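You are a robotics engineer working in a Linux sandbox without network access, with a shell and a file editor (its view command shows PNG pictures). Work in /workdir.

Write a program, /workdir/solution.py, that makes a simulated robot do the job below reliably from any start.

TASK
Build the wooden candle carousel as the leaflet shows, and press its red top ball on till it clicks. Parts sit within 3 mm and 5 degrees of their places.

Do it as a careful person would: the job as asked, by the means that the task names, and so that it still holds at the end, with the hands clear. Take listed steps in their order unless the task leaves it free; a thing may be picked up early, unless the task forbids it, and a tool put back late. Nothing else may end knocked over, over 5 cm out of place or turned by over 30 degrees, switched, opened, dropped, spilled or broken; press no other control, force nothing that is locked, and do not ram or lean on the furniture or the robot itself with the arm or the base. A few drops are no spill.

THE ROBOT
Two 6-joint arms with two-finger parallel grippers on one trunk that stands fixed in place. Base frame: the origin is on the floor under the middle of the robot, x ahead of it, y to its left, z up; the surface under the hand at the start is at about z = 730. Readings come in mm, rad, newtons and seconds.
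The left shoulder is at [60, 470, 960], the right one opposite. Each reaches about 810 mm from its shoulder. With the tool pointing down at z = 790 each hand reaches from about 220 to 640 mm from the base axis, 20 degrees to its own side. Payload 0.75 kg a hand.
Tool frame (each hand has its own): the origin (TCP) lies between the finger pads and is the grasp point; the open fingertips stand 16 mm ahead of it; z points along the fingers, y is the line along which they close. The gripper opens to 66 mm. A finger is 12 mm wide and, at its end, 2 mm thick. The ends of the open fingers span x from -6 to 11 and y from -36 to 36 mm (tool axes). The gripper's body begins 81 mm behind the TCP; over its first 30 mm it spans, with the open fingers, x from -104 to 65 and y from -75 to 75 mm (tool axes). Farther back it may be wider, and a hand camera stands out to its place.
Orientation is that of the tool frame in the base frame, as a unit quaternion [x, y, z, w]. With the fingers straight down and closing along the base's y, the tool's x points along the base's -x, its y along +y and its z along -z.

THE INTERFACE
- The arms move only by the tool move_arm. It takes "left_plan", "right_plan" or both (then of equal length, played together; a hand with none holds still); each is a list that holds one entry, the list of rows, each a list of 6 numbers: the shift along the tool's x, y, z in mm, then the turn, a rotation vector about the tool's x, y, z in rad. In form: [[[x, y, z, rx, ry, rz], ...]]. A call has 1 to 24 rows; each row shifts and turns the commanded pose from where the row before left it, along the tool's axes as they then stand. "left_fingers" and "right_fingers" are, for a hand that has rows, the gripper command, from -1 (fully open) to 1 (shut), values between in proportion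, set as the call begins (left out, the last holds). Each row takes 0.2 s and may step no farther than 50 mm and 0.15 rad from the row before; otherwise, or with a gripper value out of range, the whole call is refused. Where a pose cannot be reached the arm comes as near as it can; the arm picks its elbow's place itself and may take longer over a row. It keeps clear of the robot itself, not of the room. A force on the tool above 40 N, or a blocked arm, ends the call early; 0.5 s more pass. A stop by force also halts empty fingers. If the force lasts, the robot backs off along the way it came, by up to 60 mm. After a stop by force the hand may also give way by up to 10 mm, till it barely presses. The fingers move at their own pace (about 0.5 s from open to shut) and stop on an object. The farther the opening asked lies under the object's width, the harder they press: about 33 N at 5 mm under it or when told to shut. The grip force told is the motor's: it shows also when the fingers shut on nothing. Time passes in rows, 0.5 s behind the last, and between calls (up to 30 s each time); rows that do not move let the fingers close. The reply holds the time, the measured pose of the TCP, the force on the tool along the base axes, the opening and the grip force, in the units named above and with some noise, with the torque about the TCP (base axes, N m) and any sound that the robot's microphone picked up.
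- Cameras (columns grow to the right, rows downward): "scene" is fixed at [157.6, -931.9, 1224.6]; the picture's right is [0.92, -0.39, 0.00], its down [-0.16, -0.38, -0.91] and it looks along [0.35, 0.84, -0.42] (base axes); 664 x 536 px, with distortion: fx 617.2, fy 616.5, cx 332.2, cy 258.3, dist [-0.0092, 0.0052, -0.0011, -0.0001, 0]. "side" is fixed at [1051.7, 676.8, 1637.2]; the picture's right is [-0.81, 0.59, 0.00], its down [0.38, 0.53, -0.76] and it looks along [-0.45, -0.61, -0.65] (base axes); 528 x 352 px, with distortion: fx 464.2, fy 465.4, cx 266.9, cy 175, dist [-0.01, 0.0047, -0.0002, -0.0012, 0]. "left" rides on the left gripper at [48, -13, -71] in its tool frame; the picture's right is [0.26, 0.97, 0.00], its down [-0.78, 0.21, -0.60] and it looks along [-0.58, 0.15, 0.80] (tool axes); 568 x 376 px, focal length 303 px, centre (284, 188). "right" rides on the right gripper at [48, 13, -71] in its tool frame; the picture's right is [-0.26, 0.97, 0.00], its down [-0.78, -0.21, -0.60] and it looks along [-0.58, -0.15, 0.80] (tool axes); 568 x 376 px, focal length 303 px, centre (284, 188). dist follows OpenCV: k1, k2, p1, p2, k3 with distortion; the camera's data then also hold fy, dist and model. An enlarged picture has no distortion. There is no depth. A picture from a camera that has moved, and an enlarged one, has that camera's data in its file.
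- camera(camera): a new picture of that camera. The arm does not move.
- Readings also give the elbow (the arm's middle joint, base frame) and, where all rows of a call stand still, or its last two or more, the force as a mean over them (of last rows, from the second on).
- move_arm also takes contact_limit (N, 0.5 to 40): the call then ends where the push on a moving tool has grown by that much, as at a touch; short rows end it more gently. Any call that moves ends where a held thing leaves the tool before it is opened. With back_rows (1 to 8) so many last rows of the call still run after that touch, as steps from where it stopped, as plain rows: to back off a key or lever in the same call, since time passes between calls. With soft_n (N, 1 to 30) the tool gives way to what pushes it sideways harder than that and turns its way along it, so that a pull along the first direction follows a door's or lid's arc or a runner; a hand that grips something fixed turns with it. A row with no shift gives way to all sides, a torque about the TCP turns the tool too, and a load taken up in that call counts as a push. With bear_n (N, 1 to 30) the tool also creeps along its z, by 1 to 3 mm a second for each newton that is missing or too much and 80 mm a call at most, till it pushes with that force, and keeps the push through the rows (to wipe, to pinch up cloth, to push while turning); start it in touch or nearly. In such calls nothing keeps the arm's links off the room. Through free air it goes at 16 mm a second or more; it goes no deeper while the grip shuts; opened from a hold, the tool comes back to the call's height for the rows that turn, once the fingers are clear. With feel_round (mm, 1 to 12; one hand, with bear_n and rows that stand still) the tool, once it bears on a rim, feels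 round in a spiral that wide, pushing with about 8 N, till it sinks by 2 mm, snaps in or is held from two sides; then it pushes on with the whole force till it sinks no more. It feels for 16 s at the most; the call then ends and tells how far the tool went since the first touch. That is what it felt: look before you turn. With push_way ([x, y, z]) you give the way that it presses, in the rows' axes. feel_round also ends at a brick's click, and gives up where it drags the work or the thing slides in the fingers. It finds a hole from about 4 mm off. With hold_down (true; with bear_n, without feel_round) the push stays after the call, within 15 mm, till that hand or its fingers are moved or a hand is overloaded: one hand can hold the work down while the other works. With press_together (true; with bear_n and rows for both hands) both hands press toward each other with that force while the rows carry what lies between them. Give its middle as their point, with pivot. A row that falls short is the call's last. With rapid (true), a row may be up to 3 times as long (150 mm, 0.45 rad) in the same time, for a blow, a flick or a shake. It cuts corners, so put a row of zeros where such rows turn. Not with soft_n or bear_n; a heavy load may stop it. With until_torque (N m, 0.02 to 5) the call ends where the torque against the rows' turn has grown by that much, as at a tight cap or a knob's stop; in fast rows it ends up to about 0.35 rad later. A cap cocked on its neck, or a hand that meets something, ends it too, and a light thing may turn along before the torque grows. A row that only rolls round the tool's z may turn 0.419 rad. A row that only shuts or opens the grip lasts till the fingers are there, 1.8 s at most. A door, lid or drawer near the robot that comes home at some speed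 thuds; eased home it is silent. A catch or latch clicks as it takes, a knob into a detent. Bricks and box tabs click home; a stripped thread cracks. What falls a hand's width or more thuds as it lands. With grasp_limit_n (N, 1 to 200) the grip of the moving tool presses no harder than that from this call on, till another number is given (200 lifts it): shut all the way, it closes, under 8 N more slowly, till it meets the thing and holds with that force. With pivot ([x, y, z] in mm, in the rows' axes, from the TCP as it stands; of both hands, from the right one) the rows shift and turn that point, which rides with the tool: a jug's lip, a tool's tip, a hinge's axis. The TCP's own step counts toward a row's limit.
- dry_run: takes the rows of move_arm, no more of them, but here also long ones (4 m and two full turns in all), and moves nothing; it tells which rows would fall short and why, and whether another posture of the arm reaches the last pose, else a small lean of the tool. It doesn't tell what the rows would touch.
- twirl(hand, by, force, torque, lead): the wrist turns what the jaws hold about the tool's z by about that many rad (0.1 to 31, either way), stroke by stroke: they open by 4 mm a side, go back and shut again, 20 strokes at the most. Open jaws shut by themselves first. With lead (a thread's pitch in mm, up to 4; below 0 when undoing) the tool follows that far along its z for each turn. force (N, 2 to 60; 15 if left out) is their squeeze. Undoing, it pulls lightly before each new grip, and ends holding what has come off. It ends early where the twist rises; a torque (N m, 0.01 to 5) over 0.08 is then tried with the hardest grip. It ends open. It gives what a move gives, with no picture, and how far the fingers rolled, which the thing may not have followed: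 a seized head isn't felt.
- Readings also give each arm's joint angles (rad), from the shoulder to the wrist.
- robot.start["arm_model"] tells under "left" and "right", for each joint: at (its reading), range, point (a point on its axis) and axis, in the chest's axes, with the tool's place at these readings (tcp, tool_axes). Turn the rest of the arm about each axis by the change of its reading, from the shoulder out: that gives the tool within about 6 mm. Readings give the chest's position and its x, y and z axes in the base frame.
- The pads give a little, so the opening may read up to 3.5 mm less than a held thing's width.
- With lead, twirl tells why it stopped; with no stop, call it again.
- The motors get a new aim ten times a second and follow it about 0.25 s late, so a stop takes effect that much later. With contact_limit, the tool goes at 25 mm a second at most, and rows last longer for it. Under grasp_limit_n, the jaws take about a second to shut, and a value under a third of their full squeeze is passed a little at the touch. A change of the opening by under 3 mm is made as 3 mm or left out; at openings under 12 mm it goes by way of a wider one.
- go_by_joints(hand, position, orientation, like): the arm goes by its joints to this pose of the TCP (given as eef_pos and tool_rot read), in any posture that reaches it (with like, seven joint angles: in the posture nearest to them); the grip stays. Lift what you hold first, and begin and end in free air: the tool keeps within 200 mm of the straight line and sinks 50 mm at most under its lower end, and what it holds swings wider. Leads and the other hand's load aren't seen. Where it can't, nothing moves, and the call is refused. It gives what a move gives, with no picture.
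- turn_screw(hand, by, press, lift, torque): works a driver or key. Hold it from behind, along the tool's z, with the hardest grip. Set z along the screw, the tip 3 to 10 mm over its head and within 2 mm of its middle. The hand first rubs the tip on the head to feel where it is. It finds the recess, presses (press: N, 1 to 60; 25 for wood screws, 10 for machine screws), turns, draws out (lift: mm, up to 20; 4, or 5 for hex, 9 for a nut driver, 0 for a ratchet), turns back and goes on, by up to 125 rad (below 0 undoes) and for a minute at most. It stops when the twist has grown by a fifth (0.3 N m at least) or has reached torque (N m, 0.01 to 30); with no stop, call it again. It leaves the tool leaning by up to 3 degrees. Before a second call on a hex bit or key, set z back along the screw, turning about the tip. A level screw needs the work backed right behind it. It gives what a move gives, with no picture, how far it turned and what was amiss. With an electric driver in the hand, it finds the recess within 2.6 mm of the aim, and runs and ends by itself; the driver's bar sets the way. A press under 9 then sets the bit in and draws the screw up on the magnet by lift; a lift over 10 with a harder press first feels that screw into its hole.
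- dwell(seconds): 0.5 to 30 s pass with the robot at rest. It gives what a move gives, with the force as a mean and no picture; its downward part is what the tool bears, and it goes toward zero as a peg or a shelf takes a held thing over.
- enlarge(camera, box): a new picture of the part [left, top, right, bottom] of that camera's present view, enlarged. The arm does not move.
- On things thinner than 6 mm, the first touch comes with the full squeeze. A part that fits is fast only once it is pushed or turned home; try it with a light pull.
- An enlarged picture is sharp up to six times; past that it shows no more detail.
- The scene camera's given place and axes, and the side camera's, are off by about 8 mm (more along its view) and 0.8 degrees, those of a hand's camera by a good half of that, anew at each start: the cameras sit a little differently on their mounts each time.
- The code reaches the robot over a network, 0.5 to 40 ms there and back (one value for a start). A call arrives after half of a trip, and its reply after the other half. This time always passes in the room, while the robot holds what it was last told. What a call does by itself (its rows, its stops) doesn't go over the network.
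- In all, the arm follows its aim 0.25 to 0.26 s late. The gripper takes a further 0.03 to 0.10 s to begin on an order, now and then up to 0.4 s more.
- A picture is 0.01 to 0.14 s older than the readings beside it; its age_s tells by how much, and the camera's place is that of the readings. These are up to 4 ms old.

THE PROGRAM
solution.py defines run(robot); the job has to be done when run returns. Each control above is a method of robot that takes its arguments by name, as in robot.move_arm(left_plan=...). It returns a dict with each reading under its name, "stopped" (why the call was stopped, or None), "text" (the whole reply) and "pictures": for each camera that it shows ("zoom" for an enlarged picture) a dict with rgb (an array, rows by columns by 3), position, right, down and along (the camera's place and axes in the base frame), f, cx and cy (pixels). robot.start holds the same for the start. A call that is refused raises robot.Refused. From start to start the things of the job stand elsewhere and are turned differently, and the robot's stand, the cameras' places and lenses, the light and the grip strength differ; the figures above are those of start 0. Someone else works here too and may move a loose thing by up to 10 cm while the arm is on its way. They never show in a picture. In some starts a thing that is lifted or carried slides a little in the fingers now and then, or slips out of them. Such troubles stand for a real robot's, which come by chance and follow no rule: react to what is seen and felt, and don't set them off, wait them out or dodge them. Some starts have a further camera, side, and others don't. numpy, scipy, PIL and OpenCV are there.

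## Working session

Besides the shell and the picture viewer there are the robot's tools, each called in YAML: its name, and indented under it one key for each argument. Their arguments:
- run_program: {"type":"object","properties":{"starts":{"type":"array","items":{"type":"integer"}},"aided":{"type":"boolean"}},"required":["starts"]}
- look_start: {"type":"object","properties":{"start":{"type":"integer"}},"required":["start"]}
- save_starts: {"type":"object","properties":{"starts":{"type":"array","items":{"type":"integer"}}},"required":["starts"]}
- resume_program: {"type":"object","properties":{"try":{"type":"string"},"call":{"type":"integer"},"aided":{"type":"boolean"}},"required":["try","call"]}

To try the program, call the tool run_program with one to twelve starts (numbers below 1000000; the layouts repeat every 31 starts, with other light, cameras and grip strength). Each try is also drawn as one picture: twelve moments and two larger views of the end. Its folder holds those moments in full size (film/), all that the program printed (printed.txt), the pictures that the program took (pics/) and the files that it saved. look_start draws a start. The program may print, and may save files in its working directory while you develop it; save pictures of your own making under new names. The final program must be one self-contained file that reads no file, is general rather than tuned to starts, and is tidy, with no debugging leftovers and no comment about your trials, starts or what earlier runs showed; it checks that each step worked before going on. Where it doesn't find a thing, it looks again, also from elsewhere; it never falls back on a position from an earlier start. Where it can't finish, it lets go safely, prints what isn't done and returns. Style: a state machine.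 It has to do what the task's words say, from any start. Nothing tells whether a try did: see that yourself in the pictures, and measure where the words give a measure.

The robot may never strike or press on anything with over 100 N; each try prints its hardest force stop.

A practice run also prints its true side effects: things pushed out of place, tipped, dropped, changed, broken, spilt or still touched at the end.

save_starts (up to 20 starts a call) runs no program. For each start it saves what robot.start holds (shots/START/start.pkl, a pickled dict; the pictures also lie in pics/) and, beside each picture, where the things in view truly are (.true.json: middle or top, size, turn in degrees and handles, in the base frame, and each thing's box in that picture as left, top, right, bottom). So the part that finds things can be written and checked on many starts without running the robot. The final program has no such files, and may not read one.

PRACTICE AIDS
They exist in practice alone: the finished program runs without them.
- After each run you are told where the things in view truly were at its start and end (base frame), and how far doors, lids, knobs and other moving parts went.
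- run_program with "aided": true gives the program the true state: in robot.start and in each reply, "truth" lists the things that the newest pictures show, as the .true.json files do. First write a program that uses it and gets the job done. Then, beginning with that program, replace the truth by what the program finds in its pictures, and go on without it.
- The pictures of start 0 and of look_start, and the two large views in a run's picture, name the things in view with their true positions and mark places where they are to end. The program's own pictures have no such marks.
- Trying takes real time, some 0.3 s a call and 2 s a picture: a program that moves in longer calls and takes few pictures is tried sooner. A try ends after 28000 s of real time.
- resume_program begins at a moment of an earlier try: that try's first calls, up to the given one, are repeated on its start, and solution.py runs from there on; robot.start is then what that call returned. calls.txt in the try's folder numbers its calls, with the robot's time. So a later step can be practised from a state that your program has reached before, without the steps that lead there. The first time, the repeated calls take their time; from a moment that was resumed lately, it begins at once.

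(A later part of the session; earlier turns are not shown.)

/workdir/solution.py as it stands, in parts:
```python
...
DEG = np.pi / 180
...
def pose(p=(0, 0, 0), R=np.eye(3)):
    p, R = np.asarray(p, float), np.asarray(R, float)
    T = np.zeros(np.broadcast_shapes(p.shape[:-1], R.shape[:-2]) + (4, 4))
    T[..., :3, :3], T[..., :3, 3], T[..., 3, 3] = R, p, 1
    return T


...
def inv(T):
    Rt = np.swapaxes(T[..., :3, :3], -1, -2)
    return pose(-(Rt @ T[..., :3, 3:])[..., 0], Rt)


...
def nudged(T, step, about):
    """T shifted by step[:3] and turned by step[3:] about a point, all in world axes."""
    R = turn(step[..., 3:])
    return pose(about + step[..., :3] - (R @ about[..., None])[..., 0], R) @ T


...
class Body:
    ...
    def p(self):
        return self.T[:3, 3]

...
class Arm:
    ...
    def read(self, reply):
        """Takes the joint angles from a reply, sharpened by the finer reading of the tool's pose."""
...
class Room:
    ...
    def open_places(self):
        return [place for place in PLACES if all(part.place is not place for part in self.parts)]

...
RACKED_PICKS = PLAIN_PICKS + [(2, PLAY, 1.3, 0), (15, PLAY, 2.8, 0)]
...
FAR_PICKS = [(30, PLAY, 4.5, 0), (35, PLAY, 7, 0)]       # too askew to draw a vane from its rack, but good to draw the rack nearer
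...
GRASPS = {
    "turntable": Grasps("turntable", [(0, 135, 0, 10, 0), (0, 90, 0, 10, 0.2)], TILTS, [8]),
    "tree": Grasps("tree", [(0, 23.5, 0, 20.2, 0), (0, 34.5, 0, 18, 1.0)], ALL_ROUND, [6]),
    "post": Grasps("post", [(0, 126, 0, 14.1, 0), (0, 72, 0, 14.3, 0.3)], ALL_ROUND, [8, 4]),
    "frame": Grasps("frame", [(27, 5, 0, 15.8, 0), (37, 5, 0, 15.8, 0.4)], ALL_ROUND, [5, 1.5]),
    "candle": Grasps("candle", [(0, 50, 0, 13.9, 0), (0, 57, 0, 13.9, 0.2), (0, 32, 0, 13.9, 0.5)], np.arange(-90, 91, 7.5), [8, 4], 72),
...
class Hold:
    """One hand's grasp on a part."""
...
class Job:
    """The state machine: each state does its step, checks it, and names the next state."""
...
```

```bash
cd /workdir; for d in runs/043_* runs/044_* runs/047_* runs/049_* runs/050_* runs/051_* runs/056_* runs/059_*; do s=$(stat -c %Y $d/solution.py 2>/dev/null); p=$(stat -c %Y $d/printed.txt 2>/dev/null); e=$(stat -c %Y $d); n=$(wc -l < $d/calls.txt 2>/dev/null); echo "$d start $(date -u -d @$s +%H:%M) printed $(( (p-s)/60 )) end $(( (e-s)/60 )) calls $n pics $(ls $d/pics 2>/dev/null| grep -c png)"; done 2>/dev/null; ls runs | sed 's/.*start//' | sort -n | uniq | tr '\n' ' '
```

```text
runs/043_start20 start 21:26 printed 49 end 627 calls 1424 pics 0
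runs/043_start21 start 21:26 printed 52 end 627 calls 1590 pics 0
runs/044_start1 start 22:22 printed 53 end 572 calls 1422 pics 0
runs/044_start13 start 22:22 printed 48 end 572 calls 1314 pics 0
runs/044_start35 start 22:22 printed 35 end 572 calls 1116 pics 0
runs/044_start69 start 22:22 printed 52 end 572 calls 1534 pics 0
runs/047_start42 start 02:13 printed 61 end 341 calls 1914 pics 0
runs/047_start48 start 02:13 printed 60 end 341 calls 2045 pics 0
runs/047_start62 start 02:13 printed 57 end 341 calls 1891 pics 0
runs/047_start66 start 02:13 printed 58 end 341 calls 1789 pics 0
runs/049_start22 start 04:14 printed 51 end 220 calls 1719 pics 0
runs/049_start23 start 04:14 printed 65 end 220 calls 2078 pics 0
runs/049_start24 start 04:14 printed 54 end 220 calls 1881 pics 0
runs/049_start25 start 04:14 printed 57 end 220 calls 1871 pics 0
runs/049_start26 start 04:14 printed 58 end 220 calls 1905 pics 0
runs/049_start27 start 04:14 printed 58 end 220 calls 1972 pics 0
runs/050_start28 start 05:37 printed 53 end 137 calls 1734 pics 0
runs/050_start29 start 05:37 printed 58 end 137 calls 1964 pics 0
runs/050_start30 start 05:37 printed 54 end 137 calls 1656 pics 0
runs/050_start37 start 05:37 printed 53 end 137 calls 1663 pics 0
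runs/050_start38 start 05:38 printed 65 end 137 calls 2019 pics 0
runs/050_start39 start 05:37 printed 54 end 137 calls 1801 pics 0
runs/051_start33 start 08:08 printed 53 end 54 calls 1828 pics 841
runs/051_start41 start 08:08 printed 52 end 52 calls 1718 pics 792
runs/051_start43 start 08:08 printed 57 end 57 calls 1859 pics 826
runs/051_start46 start 08:08 printed 50 end 51 calls 1806 pics 800
runs/051_start49 start 08:08 printed 53 end 53 calls 1740 pics 817
runs/051_start93 start 08:08 printed 23 end 23 calls 779 pics 352
runs/056_start124 start 10:33 printed 55 end 55 calls 1924 pics 862
runs/056_start47 start 10:33 printed 53 end 53 calls 1808 pics 816
runs/056_start51 start 10:33 printed 32 end 32 calls 1022 pics 465
runs/056_start63 start 10:33 printed 57 end 58 calls 1826 pics 832
runs/056_start65 start 10:34 printed 59 end 60 calls 1836 pics 869
runs/056_start70 start 10:34 printed 60 end 61 calls 1929 pics 843
runs/059_start155 start 12:45 printed 0 end 6 calls 77 pics 47
runs/059_start53 start 12:45 printed 0 end 0 calls  pics 47
runs/059_start55 start 12:46 printed 110 end 111 calls 2316 pics 1061
runs/059_start57 start 12:46 printed 107 end 108 calls 1937 pics 867
runs/059_start58 start 12:46 printed 109 end 110 calls 2077 pics 925
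runs/059_start64 start 12:45 printed 0 end 0 calls  pics 47
runs/059_start71 start 12:46 printed 127 end 128 calls 2497 pics 1019
runs/059_start73 start 12:46 printed 97 end 98 calls 1769 pics 800
runs/059_start76 start 12:45 printed 0 end 0 calls  pics 47
runs/059_start81 start 12:46 printed 105 end 106 calls 2145 pics 939
runs/059_start82 start 12:46 printed 105 end 106 calls 1912 pics 852
runs/059_start97 start 12:46 printed 107 end 108 calls 2025 pics 935
0 1 2 3 4 5 6 7 8 9 10 11 12 13 14 15 16 17 18 19 20 21 22 23 24 25 26 27 28 29 30 31 32 33 34 35 36 37 38 39 40 41 42 43 44 45 46 47 48 49 50 51 53 55 57 58 62 63 64 65 66 69 70 71 73 76 81 82 93 97 124 155 1001 1002 1018 1023 
```

```bash
cd /workdir; grep -n "racked" solution.py; grep -n -A8 "def racked" solution.py; sed -n 1860,1975p solution.py; grep -n -A48 "^def grasp" solution.py; cat tmp/x60.py; sed -n 110,185p dev/z_dev.py
```

```text
1255:    def racked(self, part):
1934:            ways, axis = RACKED_PICKS + FAR_PICKS if self.room.racked(part) else VANE_PICKS, X
2198:    spot, share, racked = part.p, np.linspace(0, 1, 25)[1:], room.racked(part)
2199:    if racked:
2205:    stuck, expected = racked and look.raised(room.furniture["rack tray"], spot), part.p
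2208:    if stuck or racked and part.p[2] < expected[2] - 5:
2518:        if self.room.racked(self.plan.part) and 3 * DEG < abs(self.plan.roll) < 10 * DEG:
1255:    def racked(self, part):
1256-        """Whether a part is a vane that stands in its rack."""
1257-        tray, holders = HOLDERS["vane"]
1258-        apart = np.linalg.norm((self.furniture[tray].T @ np.array(holders))[:, :3, 3] - part.p, axis=1)
1259-        return part.name == "vane" and part.up[2] > 0.98 and apart.min() < 5
1260-
1261-    def floor(self, points, margin=0.0):
1262-        """The height of the table or the tray under each point."""
1263-        height = np.full(len(points), TABLE)
        order = np.argsort(guess)[:np.isfinite(guess).sum()]
        for k in range(0, len(order), 2000):
            some = order[k:k + 2000]
            cost = work_cost(space, tools[some], hold.width, LIFT) + awkward[some]
            if np.isfinite(cost).any():
                return tools[some[np.argmin(cost)]]
    raise Setback(f"no room to lay the {part.name} down")


class Hold:
    """One hand's grasp on a part."""

    def __init__(self, arm, part, i, k, skew=np.eye(4), play=PLAY):
        grasps = GRASPS[part.name]
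        self.arm, self.part, self.index = arm, part, i
        self.T, self.width, self.pad = grasps.turns[k] @ grasps.T[i] @ skew, grasps.width[i], grasps.pad[i]
        self.opened = min(self.width + play, OPEN)

    @property
    def tool(self):
        return self.part.T @ self.T

    @property
    def roll(self):
        """How far the fingers lean about the part's x."""
        return wrap(np.arctan2(self.T[2, 1], self.T[1, 1]), np.pi)

    def gap_to(self, taker, play=PLAY / 2):
        """The least gap between the hands as the part is passed to another hold."""
        return hand_gaps(self.width, [inv(self.T) @ taker.T], taker.width, play)[0]


class Planner:
    """Chooses hands, grasps and places for one kind of part, as the room stands."""

    def __init__(self, room, kind, may_turn=False):
        self.room, self.kind, self.grasps = room, kind, GRASPS[kind]
        self.places = [place for place in room.open_places() if place.kind == kind]
        self.spaces = {arm: Space(room, arm, [a.held for a in room.arms], False) for arm in room.arms}
        self.offers = {}
        host, angles = room.built(self.places[0].host)[0], np.zeros(1)
        if may_turn and kind in ("tree", "vane"):
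            angles = np.arange(-180, 180, ROTORS[host.name] / DEG / 2).round() * DEG
        costs = {arm: [] for arm in room.arms}
        for angle in angles:
            room.spin(host, angle)
            extra = angle and TURNING_COST * (0.7 + abs(angle) / 3 + abs(wrap(angle / ROTORS[host.name], 1)))
            for arm in room.arms:
                costs[arm].append(self.seat_costs(arm, self.grasps.T, self.grasps.width).min(2) + extra)
            room.spin(host, -angle)
        which = list(range(len(self.places)))
        if host is room.base:                          # the hardest place goes first, while its neighbours are still out of the way
            which = [np.argmax(np.min(list(costs.values()), (0, 1, 2)))]
        self.places, costs = [self.places[k] for k in which], {arm: np.array(costs[arm])[..., which].min(2) for arm in room.arms}
        # For each hand and grasp: the cost of building the part in, and the rotor's turn that this needs.
        self.final = {arm: np.min(costs[arm], 0) + self.grasps.fitting_cost for arm in room.arms}
        self.angle = {arm: np.take(angles, np.argmin(costs[arm], 0)) for arm in room.arms}

    def seat_costs(self, arm, grasps, widths):
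        """For each grasp, place and turn, the cost of building the part in."""
        seats = np.array([self.room.upright_seat(place) for place in self.places])
        space = Space(self.room, arm, [a.held for a in self.room.arms], False)
        tools = seats[:, None] @ self.grasps.turns @ grasps[:, None, None]
        return work_cost(space, tools, widths[:, None, None], self.places[0].depth + HOVER)

    def best_seat(self, arm):
        """For the part in this hand: the cost, the place, and the part's turn in it."""
        costs = self.seat_costs(arm, inv(arm.grip)[None], np.array([arm.hold.width]))[0]
        j, k = np.unravel_index(np.argmin(costs), costs.shape)
        return costs[j, k], self.places[j], self.grasps.turns[k]

    def makeshifts(self, part):
        """The ways to take a part, the cheapest first, and its axis about which the fingers may come askew."""
        if self.kind == "vane":
            ways, axis = RACKED_PICKS + FAR_PICKS if self.room.racked(part) else VANE_PICKS, X
        else:
            ways, axis = FALLEN_PICKS if abs(part.up[2]) < 0.6 and not LOOKS[self.kind][2] else PLAIN_PICKS, part.T[2, :3]
        return sorted({(cost, play, side * lean, short) for cost, play, lean, short in ways for side in (-1, 1)}), axis

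    def picks(self, arm, part, spurned):
        """For each grasp, the cost of taking a part by it, and the hold. Where room or reach is short,
        the fingers open less, go less deep, or come askew and straighten the part as they shut."""
        grasps, space, best = self.grasps, Space(self.room, arm, [part], False), {}
        square = grasps.turns @ grasps.T[:, None]
        pads = (square @ pose(grasps.pad)[:, None])[..., :3, 3]
        ways, axis = self.makeshifts(part)
        for extra, play, lean, short in ways:
            if sum(cost < 3 + extra for cost, _ in best.values()) >= 12:
                continue
            skews = inv(square) @ nudged(square @ pose(-short * Z), np.r_[0, 0, 0, lean * DEG * axis], pads)
            tools = part.T @ square @ skews
            costs = extra + work_cost(Space(self.room, arm, [], False) if lean else space, tools, grasps.width[:, None], LIFT, play)
            costs[TIP - grasps.pad[:, 2] < 2 * short] = np.inf
            for tool in spurned:
                costs += 3 * (abs(tools - tool) * [1, 1, 1, 0.04] < 0.3).all((-1, -2))
            some = np.flatnonzero(np.isfinite(costs).any(1))
            turns = costs[some].argmin(1)
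            costs = costs[some, turns] + 4 * hemmed_in(space, tools[some, turns])
            if lean and self.kind != "vane":
                costs += DETOUR_COST * shoves(space, part, lean * DEG * axis, pads[some, turns])
            for i, k, cost in zip(some, turns, costs):
                if cost < best.get(i, (np.inf,))[0]:
                    best[i] = cost, Hold(arm, part, i, k, skews[i, k], play)
        return best.values()

    def best_pick(self, parts, spurned=()):
        """The cheapest way to get one of the parts to a place: its cost, the first hold, and the rotor's turn."""
        best, starts, detour = (np.inf, None, 0), {}, DETOUR_COST + np.min(list(self.final.values()))
        for part in parts:
            for arm in self.room.arms:
                for cost, hold in self.picks(arm, part, spurned):
                    i = hold.index
                    best = min(best, (cost + self.final[arm][i], hold, self.angle[arm][i]), (cost + detour, hold, 0), key=first)
                    starts[arm, i] = min(starts.get((arm, i), (np.inf,)), (cost + self.grasps.cost[i], hold), key=first)
        cost, hold, _, onward = self.best_handover(starts.values(), best[0])
        return best if hold is None else (cost, hold, self.angle[onward.arm][onward.index])
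2175:def grasp(room, hold):
2176-    approach(room, hold)
2177-    hold.arm.fingers(0, 4)
2178-    if not hold.width - 5 < hold.arm.width < hold.width + 2.5:
2179-        let_go(room, hold)
2180-        raise Setback(f"the {hold.arm.hand} hand missed the {hold.part.name}")
2181-
2182-
2183-def let_go(room, hold):
2184-    """Opens a hand and draws it back from a part."""
2185-    arm = hold.arm
2186-    room.bodies()
2187-    arm.hold = None
2188-    arm.fingers(hold.opened, 3)
2189-    arm.glide(arm.tool @ pose(-STAND_OFF * Z), 8.0)
2190-
2191-
2192-def lift(room, hold):
2193-    """Raises a grasped part out of where it lay, and sees that it has come alone and how it hangs in the hand.
2194-
2195-    A vane is rocked on the way out, as its peg binds in the rack when it is drawn the least bit askew."""
2196-    arm, part, start = hold.arm, hold.part, hold.arm.tool
2197-    arm.hold, part.place = hold, None
2198-    spot, share, racked = part.p, np.linspace(0, 1, 25)[1:], room.racked(part)
2199-    if racked:
2200-        rocking = np.c_[1.8 * np.sin(8 * np.pi * share), 0.8 * np.minimum(2 * share, 1), 1.2 * np.sin(6 * np.pi * share)] * DEG
2201-        arm.follow(arm.solve(nudged(start, np.c_[np.outer(15 * share, Z), rocking @ part.T[:3, :3].T], spot - 5 * Z)), 0.9, False)
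2202-    else:
2203-        arm.glide(shifted(start, 15 * Z), 4.0)
2204-    look = Look(room, [arm], part, part.middle + 15 * Z)
2205-    stuck, expected = racked and look.raised(room.furniture["rack tray"], spot), part.p
2206-    if not stuck:
2207-        look.fit_held(arm)
2208-    if stuck or racked and part.p[2] < expected[2] - 5:
2209-        arm.glide(start, 4.0, free=False)
2210-        let_go(room, hold)
2211-        raise Setback(f"the {part.name} sticks in its holder")
2212-    look.right_way_up(arm)
2213-    arm.glide(shifted(arm.tool, (LIFT - 15) * Z), 10.0)
2214-
2215-
2216-def draw_rack_near(room, hold):
2217-    """Slides the rack a finger's width nearer by a grasped vane, and lets its tray swing round as it would by itself."""
2218-    arm, vane, tray = hold.arm, hold.part, room.furniture["rack tray"]
2219-    toward = unit((arm.shoulder - vane.p) * [1, 1, 0])
2220-    step = np.r_[16 * toward, 0.07 * np.sign(np.cross(vane.p - tray.p, toward)[2]) * Z]
2221-    arm.glide(nudged(arm.tool, step - np.r_[0, 0, 0, hold.roll * vane.T[:3, 0]], vane.p), 2.0, free=False)
2222-    Prior(tray, 0, 0, riders=room.lying_on(tray)).put(nudged(tray.T, step, vane.p))
2223-    let_go(room, hold)
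job.survey(); job.search()
def far(): return max((p for p in room.parts if p.name=='vane'),key=lambda p:p.p[0])
def plan(ways=None):
    P=Planner.__new__(Planner); P.room,P.kind,P.grasps=room,'vane',GRASPS['vane']
    if ways: P.makeshifts=lambda part:(sorted({(c,p,s*l,h) for c,p,l,h in ways for s in (-1,1)}),X)
    r=sorted(P.picks(room.arms[0],far(),[]),key=first)
    t=room.furniture['rack tray']
    note('EV picks',len(r),[(round(float(c),1),tilt_of(h),round(float(h.roll/DEG),1)) for c,h in r[:3]],far().p.round(1).tolist(),'racked',room.racked(far()),'tray',t.p.round(1).tolist(),heading(t.T)/DEG)
    return r[0][1] if r else None
plan(); job.plan=plan(FAR_PICKS[DEV['cfg']['far']:])
try: job.fetch()
except Setback as e: note('SETBACK',e); job.setback=e; job.setbacks=1
note('EV next',job.recover()); job.search()
job.plan=plan(); note('EV next',job.fetch())
        DEV['job'].look_args = arms, part, spot
        dump_job(DEV['job'], 'lk%04d.pkl' % DEV['calls'])


def checkpoint(job):
    DEV['job'] = job
    note('=====', job.state)
    dump_job(job, 'ck%04d_%s.pkl' % (DEV['calls'], job.state))
    cfg = DEV['cfg']
    built = sum(bool(p.place) for p in job.room.parts)
    DEV['states'] = DEV.get('states', 0) + 1
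    if built >= cfg.get('until', 99) or DEV['states'] > cfg.get('states', 9999) or _os.path.exists('/workdir/STOP'):
        raise _Stop()


def _dropping(shares):
    real = Fitting.arrive
    def arrive(self):
        if shares.get(self.part.name):
            share, arm, room = shares[self.part.name].pop(0), self.arm, self.room
            room.travel(room.other(arm), REST)
            arm.touch_up = np.eye(4)
            path = Space(room, arm).route(arm.solve(self.tool(self.place.depth + HOVER)), arm.width, 6, 0.05)
            if path is not None:
                arm.follow(path[:max(int(len(path) * share), 1)], 32.0)
                note('EV DROP', self.part.name, (apply(arm.tool @ arm.grip, self.part.shape.middle) - room.base.p).round().tolist())
                arm.fingers(min(arm.width + 20, OPEN), 3); arm.fingers(0, 4)
                raise Stopped('practice drop', arm)
        real(self)
    Fitting.arrive = arrive


class _Stop(Exception):
    pass


def run(robot):
    DEV['out'] = open('log.txt', 'w')
    cfg = DEV['cfg'] = _js.load(open('/workdir/cfg.json'))
    cfg.update(cfg.get('by', {}).get(_os.getcwd().split('start')[-1], {}))
    if cfg.get('drop'): _dropping(cfg['drop'])
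    if cfg.get('askew'): FALLEN_PICKS[:] = [(c + 12 * (l < cfg['askew']), p, l, s) for c, p, l, s in FALLEN_PICKS]
    if not cfg.get('resume') and 'left' not in robot.start['pictures']:
        for name in ('scene', 'side', 'left', 'right'):
            try: robot.start['pictures'].update(robot.camera(camera=name)['pictures'])
            except Exception: pass
        note('joints', robot.start['left_joint angles'], robot.start['right_joint angles'])
    robot = _Counting(robot)
    if cfg.get('resume'):
        job = load_job('/workdir/' + cfg['resume'], robot)
        DEV['calls'] = int(_re.search(r'ck(\d+)', cfg['resume']).group(1))
        for a in job.room.arms: a.__dict__.setdefault('trail', np.array([a.q])); a.sounds = job.room.__dict__.setdefault('sounds', [])
        for k, v in dict(setback=None, setbacks=0, turns=0, best=0, spurned=[], handovers=0, inspected=False, surveyed=True).items(): job.__dict__.setdefault(k, v)
        if cfg.get('state'): job.state = cfg['state']
    else:
        job = Job(robot)
    _pk.dump(job.room.lenses, open('lenses.pkl', 'wb'))
    try:
        if cfg.get('script'): exec(open('/workdir/' + cfg['script']).read(), dict(globals(), job=job, room=job.room, robot=robot))
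        else: job.run()
    except _Stop: pass
    except Exception:
        import traceback; traceback.print_exc(file=DEV['out']); DEV['out'].flush(); print('crashed')
    for b in job.room.bodies() if job.room.base else []:
        if b.place or b is job.room.base: note('end', b.name, apply(inv(job.room.base.T), b.p).round(1).tolist() if b.place else b.p.round(1).tolist(), 'tilt %.1f' % (angle_between(b.up, Z) / DEG), 'head %.1f' % (heading(inv(job.room.base.T) @ b.T) / DEG))
```

```bash
cd /workdir; cat > tmp/c61.py <<'E'
import sys; sys.path.insert(0,'/workdir')
from solution import *
g=GRASPS['vane']; square=g.turns@g.T[:,None]; pads=(square@pose(g.pad)[:,None])[...,:3,3]
for name,ways in (('RACKED',RACKED_PICKS),('FAR',FAR_PICKS)):
    for c,play,lean,short in ways:
        r=set()
        for s in (-1,1):
            sk=inv(square)@nudged(square@pose(-short*Z),np.r_[0,0,0,s*lean*DEG*X],pads)
            for i in range(len(g.T)):
                for k in range(len(g.turns)):
                    r.add(round(abs(float(Hold(None,type('P',(),{'name':'vane'}),i,k,sk[i,k],play).roll/DEG)),1))
        print(name,lean,sorted(r))
E
./py tmp/c61.py
./py - <<'E'
import ast,builtins
src=open('/workdir/solution.py').read(); t=ast.parse(src)
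defined=set(dir(builtins))
for n in ast.walk(t):
    if isinstance(n,(ast.FunctionDef,ast.ClassDef)): defined.add(n.name)
    elif isinstance(n,ast.Name) and isinstance(n.ctx,ast.Store): defined.add(n.id)
    elif isinstance(n,ast.arg): defined.add(n.arg)
    elif isinstance(n,ast.alias): defined.add((n.asname or n.name).split('.')[0])
    elif isinstance(n,ast.ExceptHandler) and n.name: defined.add(n.name)
print('undefined',{n.id for n in ast.walk(t) if isinstance(n,ast.Name)}-defined)
used={n.id for n in ast.walk(t) if isinstance(n,ast.Name) and isinstance(n.ctx,ast.Load)}|{n.attr for n in ast.walk(t) if isinstance(n,ast.Attribute)}|{n.value for n in ast.walk(t) if isinstance(n,ast.Constant) and isinstance(n.value,str)}
print('unused defs',[n.name for n in ast.walk(t) if isinstance(n,(ast.FunctionDef,ast.ClassDef)) and n.name not in used and not n.name.startswith('__')])
E
grep -n "^import\|^from" solution.py; grep -n -i "trial\|practice\|earlier run\|debug\|todo\|start [0-9]\|imwrite\|\.save(\|pickle" solution.py; grep -n "print(" solution.py; cmp solution.py tmp/final_061.py && echo same; for s in 82 97 57 81 58 71 73 55 155; do echo "$s: $(cat runs/059_start$s/printed.txt)"; done; cat runs/056_start70/printed.txt
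```

```text
RACKED 0 [0.0, 90.0]
RACKED 0 [0.0, 90.0]
RACKED 1.3 [1.3, 88.7]
RACKED 2.8 [2.8, 87.2]
FAR 4.5 [4.5, 85.5]
FAR 7 [7.0, 83.0]
undefined set()
unused defs []
2:import re
3:from contextlib import suppress
4:from itertools import product
6:import cv2
7:import numpy as np
8:from scipy.sparse.csgraph import dijkstra
9:from scipy.spatial import ConvexHull, cKDTree
10:from scipy.spatial.distance import cdist
11:from scipy.spatial.transform import Rotation
2595:        print("The carousel is built, and its top ball has clicked on.")
2605:                    print("Could not clear the", arm.hand, "hand:", setback)
2607:        print(f"Stopped, as {self.setback}. Not done:", ", ".join(undone or ["the last check"]))
same
82: The carousel is built, and its top ball has clicked on.
97: The carousel is built, and its top ball has clicked on.
57: The carousel is built, and its top ball has clicked on.
81: The carousel is built, and its top ball has clicked on.
58: The carousel is built, and its top ball has clicked on.
71: The carousel is built, and its top ball has clicked on.
73: The carousel is built, and its top ball has clicked on.
55: Stopped, as no way to take the vane. Not done: a vane, a ball, the ball's click
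155: 
The carousel is built, and its top ball has clicked on.
```

```bash
cd /workdir; ./py - <<'E'
import glob,os,re
for d in sorted(glob.glob('runs/05[1-9]_*')+glob.glob('runs/060_*')):
    f=sorted((os.path.getmtime(p),p) for p in glob.glob(d+'/pics/*.png'))
    if len(f)<10 or not os.path.exists(d+'/solution.py'): continue
    s=os.path.getmtime(d+'/solution.py')
    t=[x[0]-s for x in f]
    pick=lambda k: '%5.0f'%t[k] if len(t)>k else '    -'
    n=len(open(d+'/calls.txt').readlines()) if os.path.exists(d+'/calls.txt') else 0
    print(d[5:].ljust(16),'pics',str(len(t)).rjust(4),'calls',str(n).rjust(4),'t@4',pick(4),'@45',pick(45),'@90',pick(90),'@300',pick(300),'last %5.0f'%t[-1],'end %5.0f'%(os.path.getmtime(d)-s))
E
for d in runs/052* runs/053* runs/054* runs/055* runs/057* runs/058*; do echo $d $(grep -o "^\[[0-9]* [0-9]*s [0-9]*r\]" $d/log.txt 2>/dev/null | sed -n '1p;$p' | tr '\n' ' '); done
```

```text
051_start33      pics  841 calls 1828 t@4 -1798963717 @45 -1798963717 @90 -1798963717 @300 -1798963717 last -1798963717 end  3258
051_start41      pics  792 calls 1718 t@4 -1798963718 @45 -1798963718 @90 -1798963718 @300 -1798963718 last -1798963718 end  3159
051_start43      pics  826 calls 1859 t@4 -1798963717 @45 -1798963717 @90 -1798963717 @300 -1798963717 last -1798963717 end  3476
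051_start46      pics  800 calls 1806 t@4 -1798963739 @45 -1798963739 @90 -1798963739 @300 -1798963739 last -1798963739 end  3083
051_start49      pics  817 calls 1740 t@4 -1798963718 @45 -1798963718 @90 -1798963718 @300 -1798963718 last -1798963718 end  3219
051_start93      pics  352 calls  779 t@4 -1798963740 @45 -1798963740 @90 -1798963740 @300 -1798963740 last -1798963740 end  1434
055_start1001    pics  418 calls  866 t@4 -1798970139 @45 -1798970139 @90 -1798970139 @300 -1798970139 last -1798970139 end  1411
055_start1002    pics  472 calls 1044 t@4 -1798970139 @45 -1798970139 @90 -1798970139 @300 -1798970139 last -1798970139 end  1763
055_start1018    pics  386 calls  836 t@4 -1798970139 @45 -1798970139 @90 -1798970139 @300 -1798970139 last -1798970139 end  1329
055_start1023    pics  557 calls 1262 t@4 -1798970138 @45 -1798970138 @90 -1798970138 @300 -1798970138 last -1798970138 end  2098
055_start93      pics  336 calls  678 t@4 -1798970167 @45 -1798970167 @90 -1798970167 @300 -1798970167 last -1798970167 end  1025
056_start124     pics  862 calls 1924 t@4 -1798972436 @45 -1798972436 @90 -1798972436 @300 -1798972436 last -1798972436 end  3344
056_start47      pics  816 calls 1808 t@4 -1798972436 @45 -1798972436 @90 -1798972436 @300 -1798972436 last -1798972436 end  3235
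056_start51      pics  465 calls 1022 t@4 -1798972435 @45 -1798972435 @90 -1798972435 @300 -1798972435 last -1798972435 end  1961
056_start63      pics  832 calls 1826 t@4 -1798972435 @45 -1798972435 @90 -1798972435 @300 -1798972435 last -1798972435 end  3515
056_start65      pics  869 calls 1836 t@4 -1798972455 @45 -1798972455 @90 -1798972455 @300 -1798972455 last -1798972455 end  3631
056_start70      pics  843 calls 1929 t@4 -1798972456 @45 -1798972456 @90 -1798972456 @300 -1798972456 last -1798972456 end  3662
058_start51      pics  621 calls 2404 t@4 -1798977734 @45 -1798977734 @90 -1798977734 @300 -1798977734 last -1798977734 end  2445
059_start155     pics   47 calls   77 t@4 -1798980344 @45 -1798980344 @90     - @300     - last -1798980344 end   364
059_start53      pics   47 calls    0 t@4 -1798980344 @45 -1798980344 @90     - @300     - last -1798980344 end     0
059_start55      pics 1061 calls 2316 t@4 -1798980369 @45 -1798980369 @90 -1798980369 @300 -1798980369 last -1798980369 end  6716
059_start57      pics  867 calls 1937 t@4 -1798980370 @45 -1798980370 @90 -1798980370 @300 -1798980370 last -1798980370 end  6492
059_start58      pics  925 calls 2077 t@4 -1798980394 @45 -1798980394 @90 -1798980394 @300 -1798980394 last -1798980394 end  6640
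059_start64      pics   47 calls    0 t@4 -1798980343 @45 -1798980343 @90     - @300     - last -1798980343 end     0
059_start71      pics 1019 calls 2497 t@4 -1798980368 @45 -1798980368 @90 -1798980368 @300 -1798980368 last -1798980368 end  7702
059_start73      pics  800 calls 1769 t@4 -1798980398 @45 -1798980398 @90 -1798980398 @300 -1798980398 last -1798980398 end  5900
059_start76      pics   47 calls    0 t@4 -1798980344 @45 -1798980344 @90     - @300     - last -1798980344 end     0
059_start81      pics  939 calls 2145 t@4 -1798980367 @45 -1798980367 @90 -1798980367 @300 -1798980367 last -1798980367 end  6396
059_start82      pics  852 calls 1912 t@4 -1798980396 @45 -1798980396 @90 -1798980396 @300 -1798980396 last -1798980396 end  6377
059_start97      pics  935 calls 2025 t@4 -1798980397 @45 -1798980397 @90 -1798980397 @300 -1798980397 last -1798980397 end  6489
060_start124     pics   87 calls  172 t@4 -1799006781 @45 -1799006781 @90     - @300     - last -1799006781 end   256
060_start55      pics   87 calls  170 t@4 -1799006781 @45 -1799006781 @90     - @300     - last -1799006781 end   255
runs/052*
runs/053*
runs/054*
runs/055_start1001 [0 0s 0r] [866 1041s 1388r]
runs/055_start1002 [0 0s 0r] [1044 1416s 1737r]
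runs/055_start1018 [0 0s 0r] [836 1014s 1306r]
runs/055_start1023 [0 0s 0r] [1262 1970s 2064r]
runs/055_start93 [0 0s 0r] [678 726s 1008r]
runs/057_start51
runs/058_start51 [0 0s 4r] [1398 3356s 2392r]
```

```bash
cd /workdir; rm -f STOP; cp tmp/final_061.py solution.py; cat >> solution.py <<'E'


import os as _os, time as _tm


class _Stop(BaseException):
    pass


class _Guard:
    def __init__(self, robot):
        self._robot = robot
        self._end = _tm.time() + float(open('/workdir/BUDGET').read()) if _os.path.exists('/workdir/BUDGET') else np.inf

    def __getattr__(self, name):
        if _tm.time() > self._end or _os.path.exists('/workdir/STOP'):
            raise _Stop()
        return getattr(self._robot, name)


def run(robot):
    job = Job(_Guard(robot))
    try:
        job.run()
    except _Stop:
        print('Cut off by the stop switch in state', job.state, '; open:', [p.kind for p in job.room.open_places()], '; clicked:', job.room.clicked)
    print('latest setback:', job.setback)
E
./py -c "import solution; print('ok')"; grep -n "robot\b" tmp/final_061.py | head -20; df -h /workdir | tail -1; free -m | head -2
```

```text
ok
840:    def __init__(self, robot, hand, sounds):
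841:        self.robot, self.hand, self.shoulder, self.sounds = robot, hand, SHOULDERS[hand], sounds
845:        self.read(robot.start)
849:        self.mount = inv(forward(self.shoulder, self.q)) @ picture_pose(robot.start["pictures"][hand])
971:            reply = self.robot.move_arm(**{self.hand + "_plan": [rows.tolist()]}, **options)
1167:    def __init__(self, robot):
1168:        self.robot, self.sounds = robot, []
1169:        self.arms = [Arm(robot, hand, self.sounds) for hand in HANDS]
1170:        self.lenses = robot.start["pictures"]
1298:            before, reply = [arm.tool[:3, 3] for arm in self.arms], self.robot.dwell(seconds=0.5)
1315:        picture = self.robot.enlarge(camera=camera.name, box=box)["pictures"]["zoom"]
1363:            sights.append(([View(self.robot.camera(camera=arm.hand)["pictures"][arm.hand], camera)],
2419:    def __init__(self, robot):
2420:        self.room, self.state = Room(robot), "survey"
2610:def run(robot):
2611:    Job(robot).run()
/dev/vda        252G   11G   71G  13% /
               total        used        free      shared  buff/cache   available
Mem:            3984         350        3389          13         512        3634
```

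save_starts:
  starts: [0]

```text
shots/0: start.pkl, pics/000_scene.true.json, pics/000_right.true.json, pics/000_left.true.json, pics/000_side.true.json
```

```bash
cd /workdir; echo 3210 > BUDGET; nohup setsid sh -c 'sleep 3230; touch /workdir/STOP' >/dev/null 2>&1 & echo $! > /workdir/tmp/guard.pid
```

```text
(no output)
```

run_program:
  starts: [86,84,95]

```text
start 86: the program ran to its end; ended at 2155 s after 1813 calls; force stops 0; side effects: none; picture: runs/063_start86/film.png
truly, at the start (base frame, mm): carousel base middle [535.0, -150.0, 744.0], turned -90.0 degrees; carousel turntable middle [605.0, -477.0, 829.0], turned -90.0 degrees; little fir tree middle [356.0, 87.0, 759.0], turned -22.0 degrees; turned post middle [470.0, -322.0, 811.0], turned -90.0 degrees; small red candle middle [405.0, -322.0, 773.0], turned -90.0 degrees; little fir tree middle [560.0, 2.0, 767.0], turned -90.0 degrees; turned post middle [470.0, -402.0, 811.0], turned -90.0 degrees; small red candle middle [405.0, -402.0, 773.0], turned -90.0 degrees; little fir tree middle [662.0, 252.0, 759.0], turned -94.0 degrees; turned post middle [470.0, -482.0, 811.0], turned -90.0 degrees; small red candle middle [405.0, -482.0, 773.0], turned -90.0 degrees; three-armed top frame middle [592.0, -350.0, 751.0], turned -90.0 degrees; vane hub middle [372.0, 11.0, 747.0], turned -12.0 degrees; wooden vane middle [400.0, 161.0, 756.0], turned -90.0 degrees; wooden vane middle [446.0, 161.0, 756.0], turned -90.0 degrees; wooden vane middle [492.0, 161.0, 756.0], turned -90.0 degrees
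truly, at the end (base frame, mm): carousel base middle [537.0, -149.0, 744.0], turned -90.0 degrees; carousel turntable middle [536.0, -149.0, 838.0], turned 30.0 degrees; little fir tree middle [549.0, -172.0, 795.0], turned 73.0 degrees; turned post middle [508.0, -200.0, 820.0], turned -46.0 degrees; small red candle middle [462.0, -149.0, 781.0], turned 115.0 degrees; little fir tree middle [549.0, -126.0, 795.0], turned 103.0 degrees; turned post middle [507.0, -99.0, 820.0], turned 133.0 degrees; small red candle middle [575.0, -214.0, 781.0], turned -147.0 degrees; little fir tree middle [511.0, -148.0, 795.0], turned -165.0 degrees; turned post middle [595.0, -149.0, 820.0], turned -89.0 degrees; small red candle middle [574.0, -84.0, 781.0], turned -93.0 degrees; three-armed top frame middle [551.0, -149.0, 888.0], turned -90.0 degrees; vane hub middle [536.0, -149.0, 911.0], turned 89.0 degrees; wooden vane middle [538.0, -84.0, 921.0], turned 89.0 degrees; wooden vane middle [535.0, -214.0, 919.0], turned -91.0 degrees; wooden vane middle [592.0, -183.0, 917.0], turned -31.0 degrees
Cut off by the stop switch in state search ; open: ['vane', 'ball'] ; clicked: False
latest setback: the vane stood too far off

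start 84: the program ran to its end; ended at 2224 s after 1796 calls; force stops 0; side effects: none; picture: runs/063_start84/film.png
truly, at the start (base frame, mm): carousel base middle [485.0, -200.0, 744.0], turned -90.0 degrees; carousel turntable middle [555.0, -527.0, 829.0], turned -90.0 degrees; little fir tree middle [510.0, 7.0, 767.0], turned -90.0 degrees; turned post middle [420.0, -372.0, 811.0], turned -90.0 degrees; small red candle middle [355.0, -372.0, 773.0], turned -90.0 degrees; little fir tree middle [510.0, -48.0, 767.0], turned -90.0 degrees; turned post middle [420.0, -452.0, 811.0], turned -90.0 degrees; small red candle middle [355.0, -452.0, 773.0], turned -90.0 degrees; little fir tree middle [570.0, -20.0, 767.0], turned -90.0 degrees; turned post middle [420.0, -532.0, 811.0], turned -90.0 degrees; small red candle middle [355.0, -532.0, 773.0], turned -90.0 degrees; three-armed top frame middle [542.0, -400.0, 751.0], turned -90.0 degrees; vane hub middle [370.0, -20.0, 747.0], turned -90.0 degrees; wooden vane middle [350.0, 110.0, 756.0], turned -90.0 degrees; wooden vane middle [396.0, 110.0, 756.0], turned -90.0 degrees; wooden vane middle [442.0, 110.0, 756.0], turned -90.0 degrees
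truly, at the end (base frame, mm): carousel base middle [486.0, -199.0, 744.0], turned -90.0 degrees; carousel turntable middle [486.0, -199.0, 838.0], turned 150.0 degrees; little fir tree middle [500.0, -177.0, 795.0], turned 136.0 degrees; turned post middle [457.0, -149.0, 820.0], turned 46.0 degrees; small red candle middle [524.0, -264.0, 781.0], turned -114.0 degrees; little fir tree middle [460.0, -199.0, 795.0], turned -105.0 degrees; turned post middle [457.0, -250.0, 820.0], turned -118.0 degrees; small red candle middle [411.0, -199.0, 781.0], turned 91.0 degrees; little fir tree middle [499.0, -221.0, 795.0], turned 15.0 degrees; turned post middle [545.0, -199.0, 821.0], turned -91.0 degrees; small red candle middle [524.0, -134.0, 781.0], turned 136.0 degrees; three-armed top frame middle [501.0, -200.0, 888.0], turned -90.0 degrees; vane hub middle [486.0, -199.0, 911.0], turned 30.0 degrees; wooden vane middle [542.0, -232.0, 920.0], turned -30.0 degrees; wooden vane middle [487.0, -135.0, 920.0], turned 90.0 degrees; wooden vane middle [431.0, -167.0, 920.0], turned 150.0 degrees
Cut off by the stop switch in state inspect ; open: [] ; clicked: True
latest setback: the right arm cannot reach there

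start 95: the program ran to its end; ended at 2160 s after 1727 calls; force stops 0; side effects: cc vane is still touched; picture: runs/063_start95/film.png
truly, at the start (base frame, mm): carousel base middle [485.0, -150.0, 744.0], turned -90.0 degrees; carousel turntable middle [555.0, -477.0, 829.0], turned -90.0 degrees; little fir tree middle [343.0, 81.0, 767.0], turned 136.0 degrees; turned post middle [420.0, -322.0, 811.0], turned -90.0 degrees; small red candle middle [355.0, -322.0, 773.0], turned -90.0 degrees; little fir tree middle [510.0, 2.0, 767.0], turned -90.0 degrees; turned post middle [420.0, -402.0, 811.0], turned -90.0 degrees; small red candle middle [355.0, -402.0, 773.0], turned -90.0 degrees; little fir tree middle [570.0, 30.0, 767.0], turned -90.0 degrees; turned post middle [420.0, -482.0, 811.0], turned -90.0 degrees; small red candle middle [355.0, -482.0, 773.0], turned -90.0 degrees; three-armed top frame middle [542.0, -350.0, 751.0], turned -90.0 degrees; vane hub middle [326.0, 15.0, 747.0], turned -31.0 degrees; wooden vane middle [350.0, 160.0, 756.0], turned -90.0 degrees; wooden vane middle [396.0, 160.0, 756.0], turned -90.0 degrees; wooden vane middle [442.0, 160.0, 756.0], turned -90.0 degrees
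truly, at the end (base frame, mm): carousel base middle [486.0, -150.0, 744.0], turned -89.0 degrees; carousel turntable middle [486.0, -150.0, 838.0], turned 151.0 degrees; little fir tree middle [459.0, -151.0, 795.0], turned 45.0 degrees; turned post middle [456.0, -100.0, 820.0], turned 76.0 degrees; small red candle middle [524.0, -215.0, 781.0], turned -121.0 degrees; little fir tree middle [498.0, -128.0, 795.0], turned 121.0 degrees; turned post middle [457.0, -200.0, 820.0], turned -119.0 degrees; small red candle middle [411.0, -151.0, 781.0], turned 93.0 degrees; little fir tree middle [499.0, -173.0, 795.0], turned 0.0 degrees; turned post middle [544.0, -149.0, 820.0], turned -105.0 degrees; small red candle middle [523.0, -84.0, 781.0], turned -147.0 degrees; three-armed top frame middle [500.0, -150.0, 888.0], turned -89.0 degrees; vane hub middle [485.0, -150.0, 911.0], turned -175.0 degrees; wooden vane middle [550.0, -144.0, 918.0], turned 5.0 degrees; wooden vane middle [522.0, -203.0, 920.0], turned -55.0 degrees; wooden vane middle [421.0, -155.0, 921.0], turned -175.0 degrees
Cut off by the stop switch in state hand_over ; open: ['vane', 'ball'] ; clicked: False
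latest setback: the right arm stopped: stopped in row 5 (right hand): the held thing left the tool; the commanded pose is now the measured one
```

```bash
cd /workdir; cp tmp/final_061.py solution.py; rm -f STOP BUDGET; grep -c "STOP'\|BUDGET\|_Guard\|open(" solution.py; tail -3 solution.py
```

```text
0

def run(robot):
    Job(robot).run()
```

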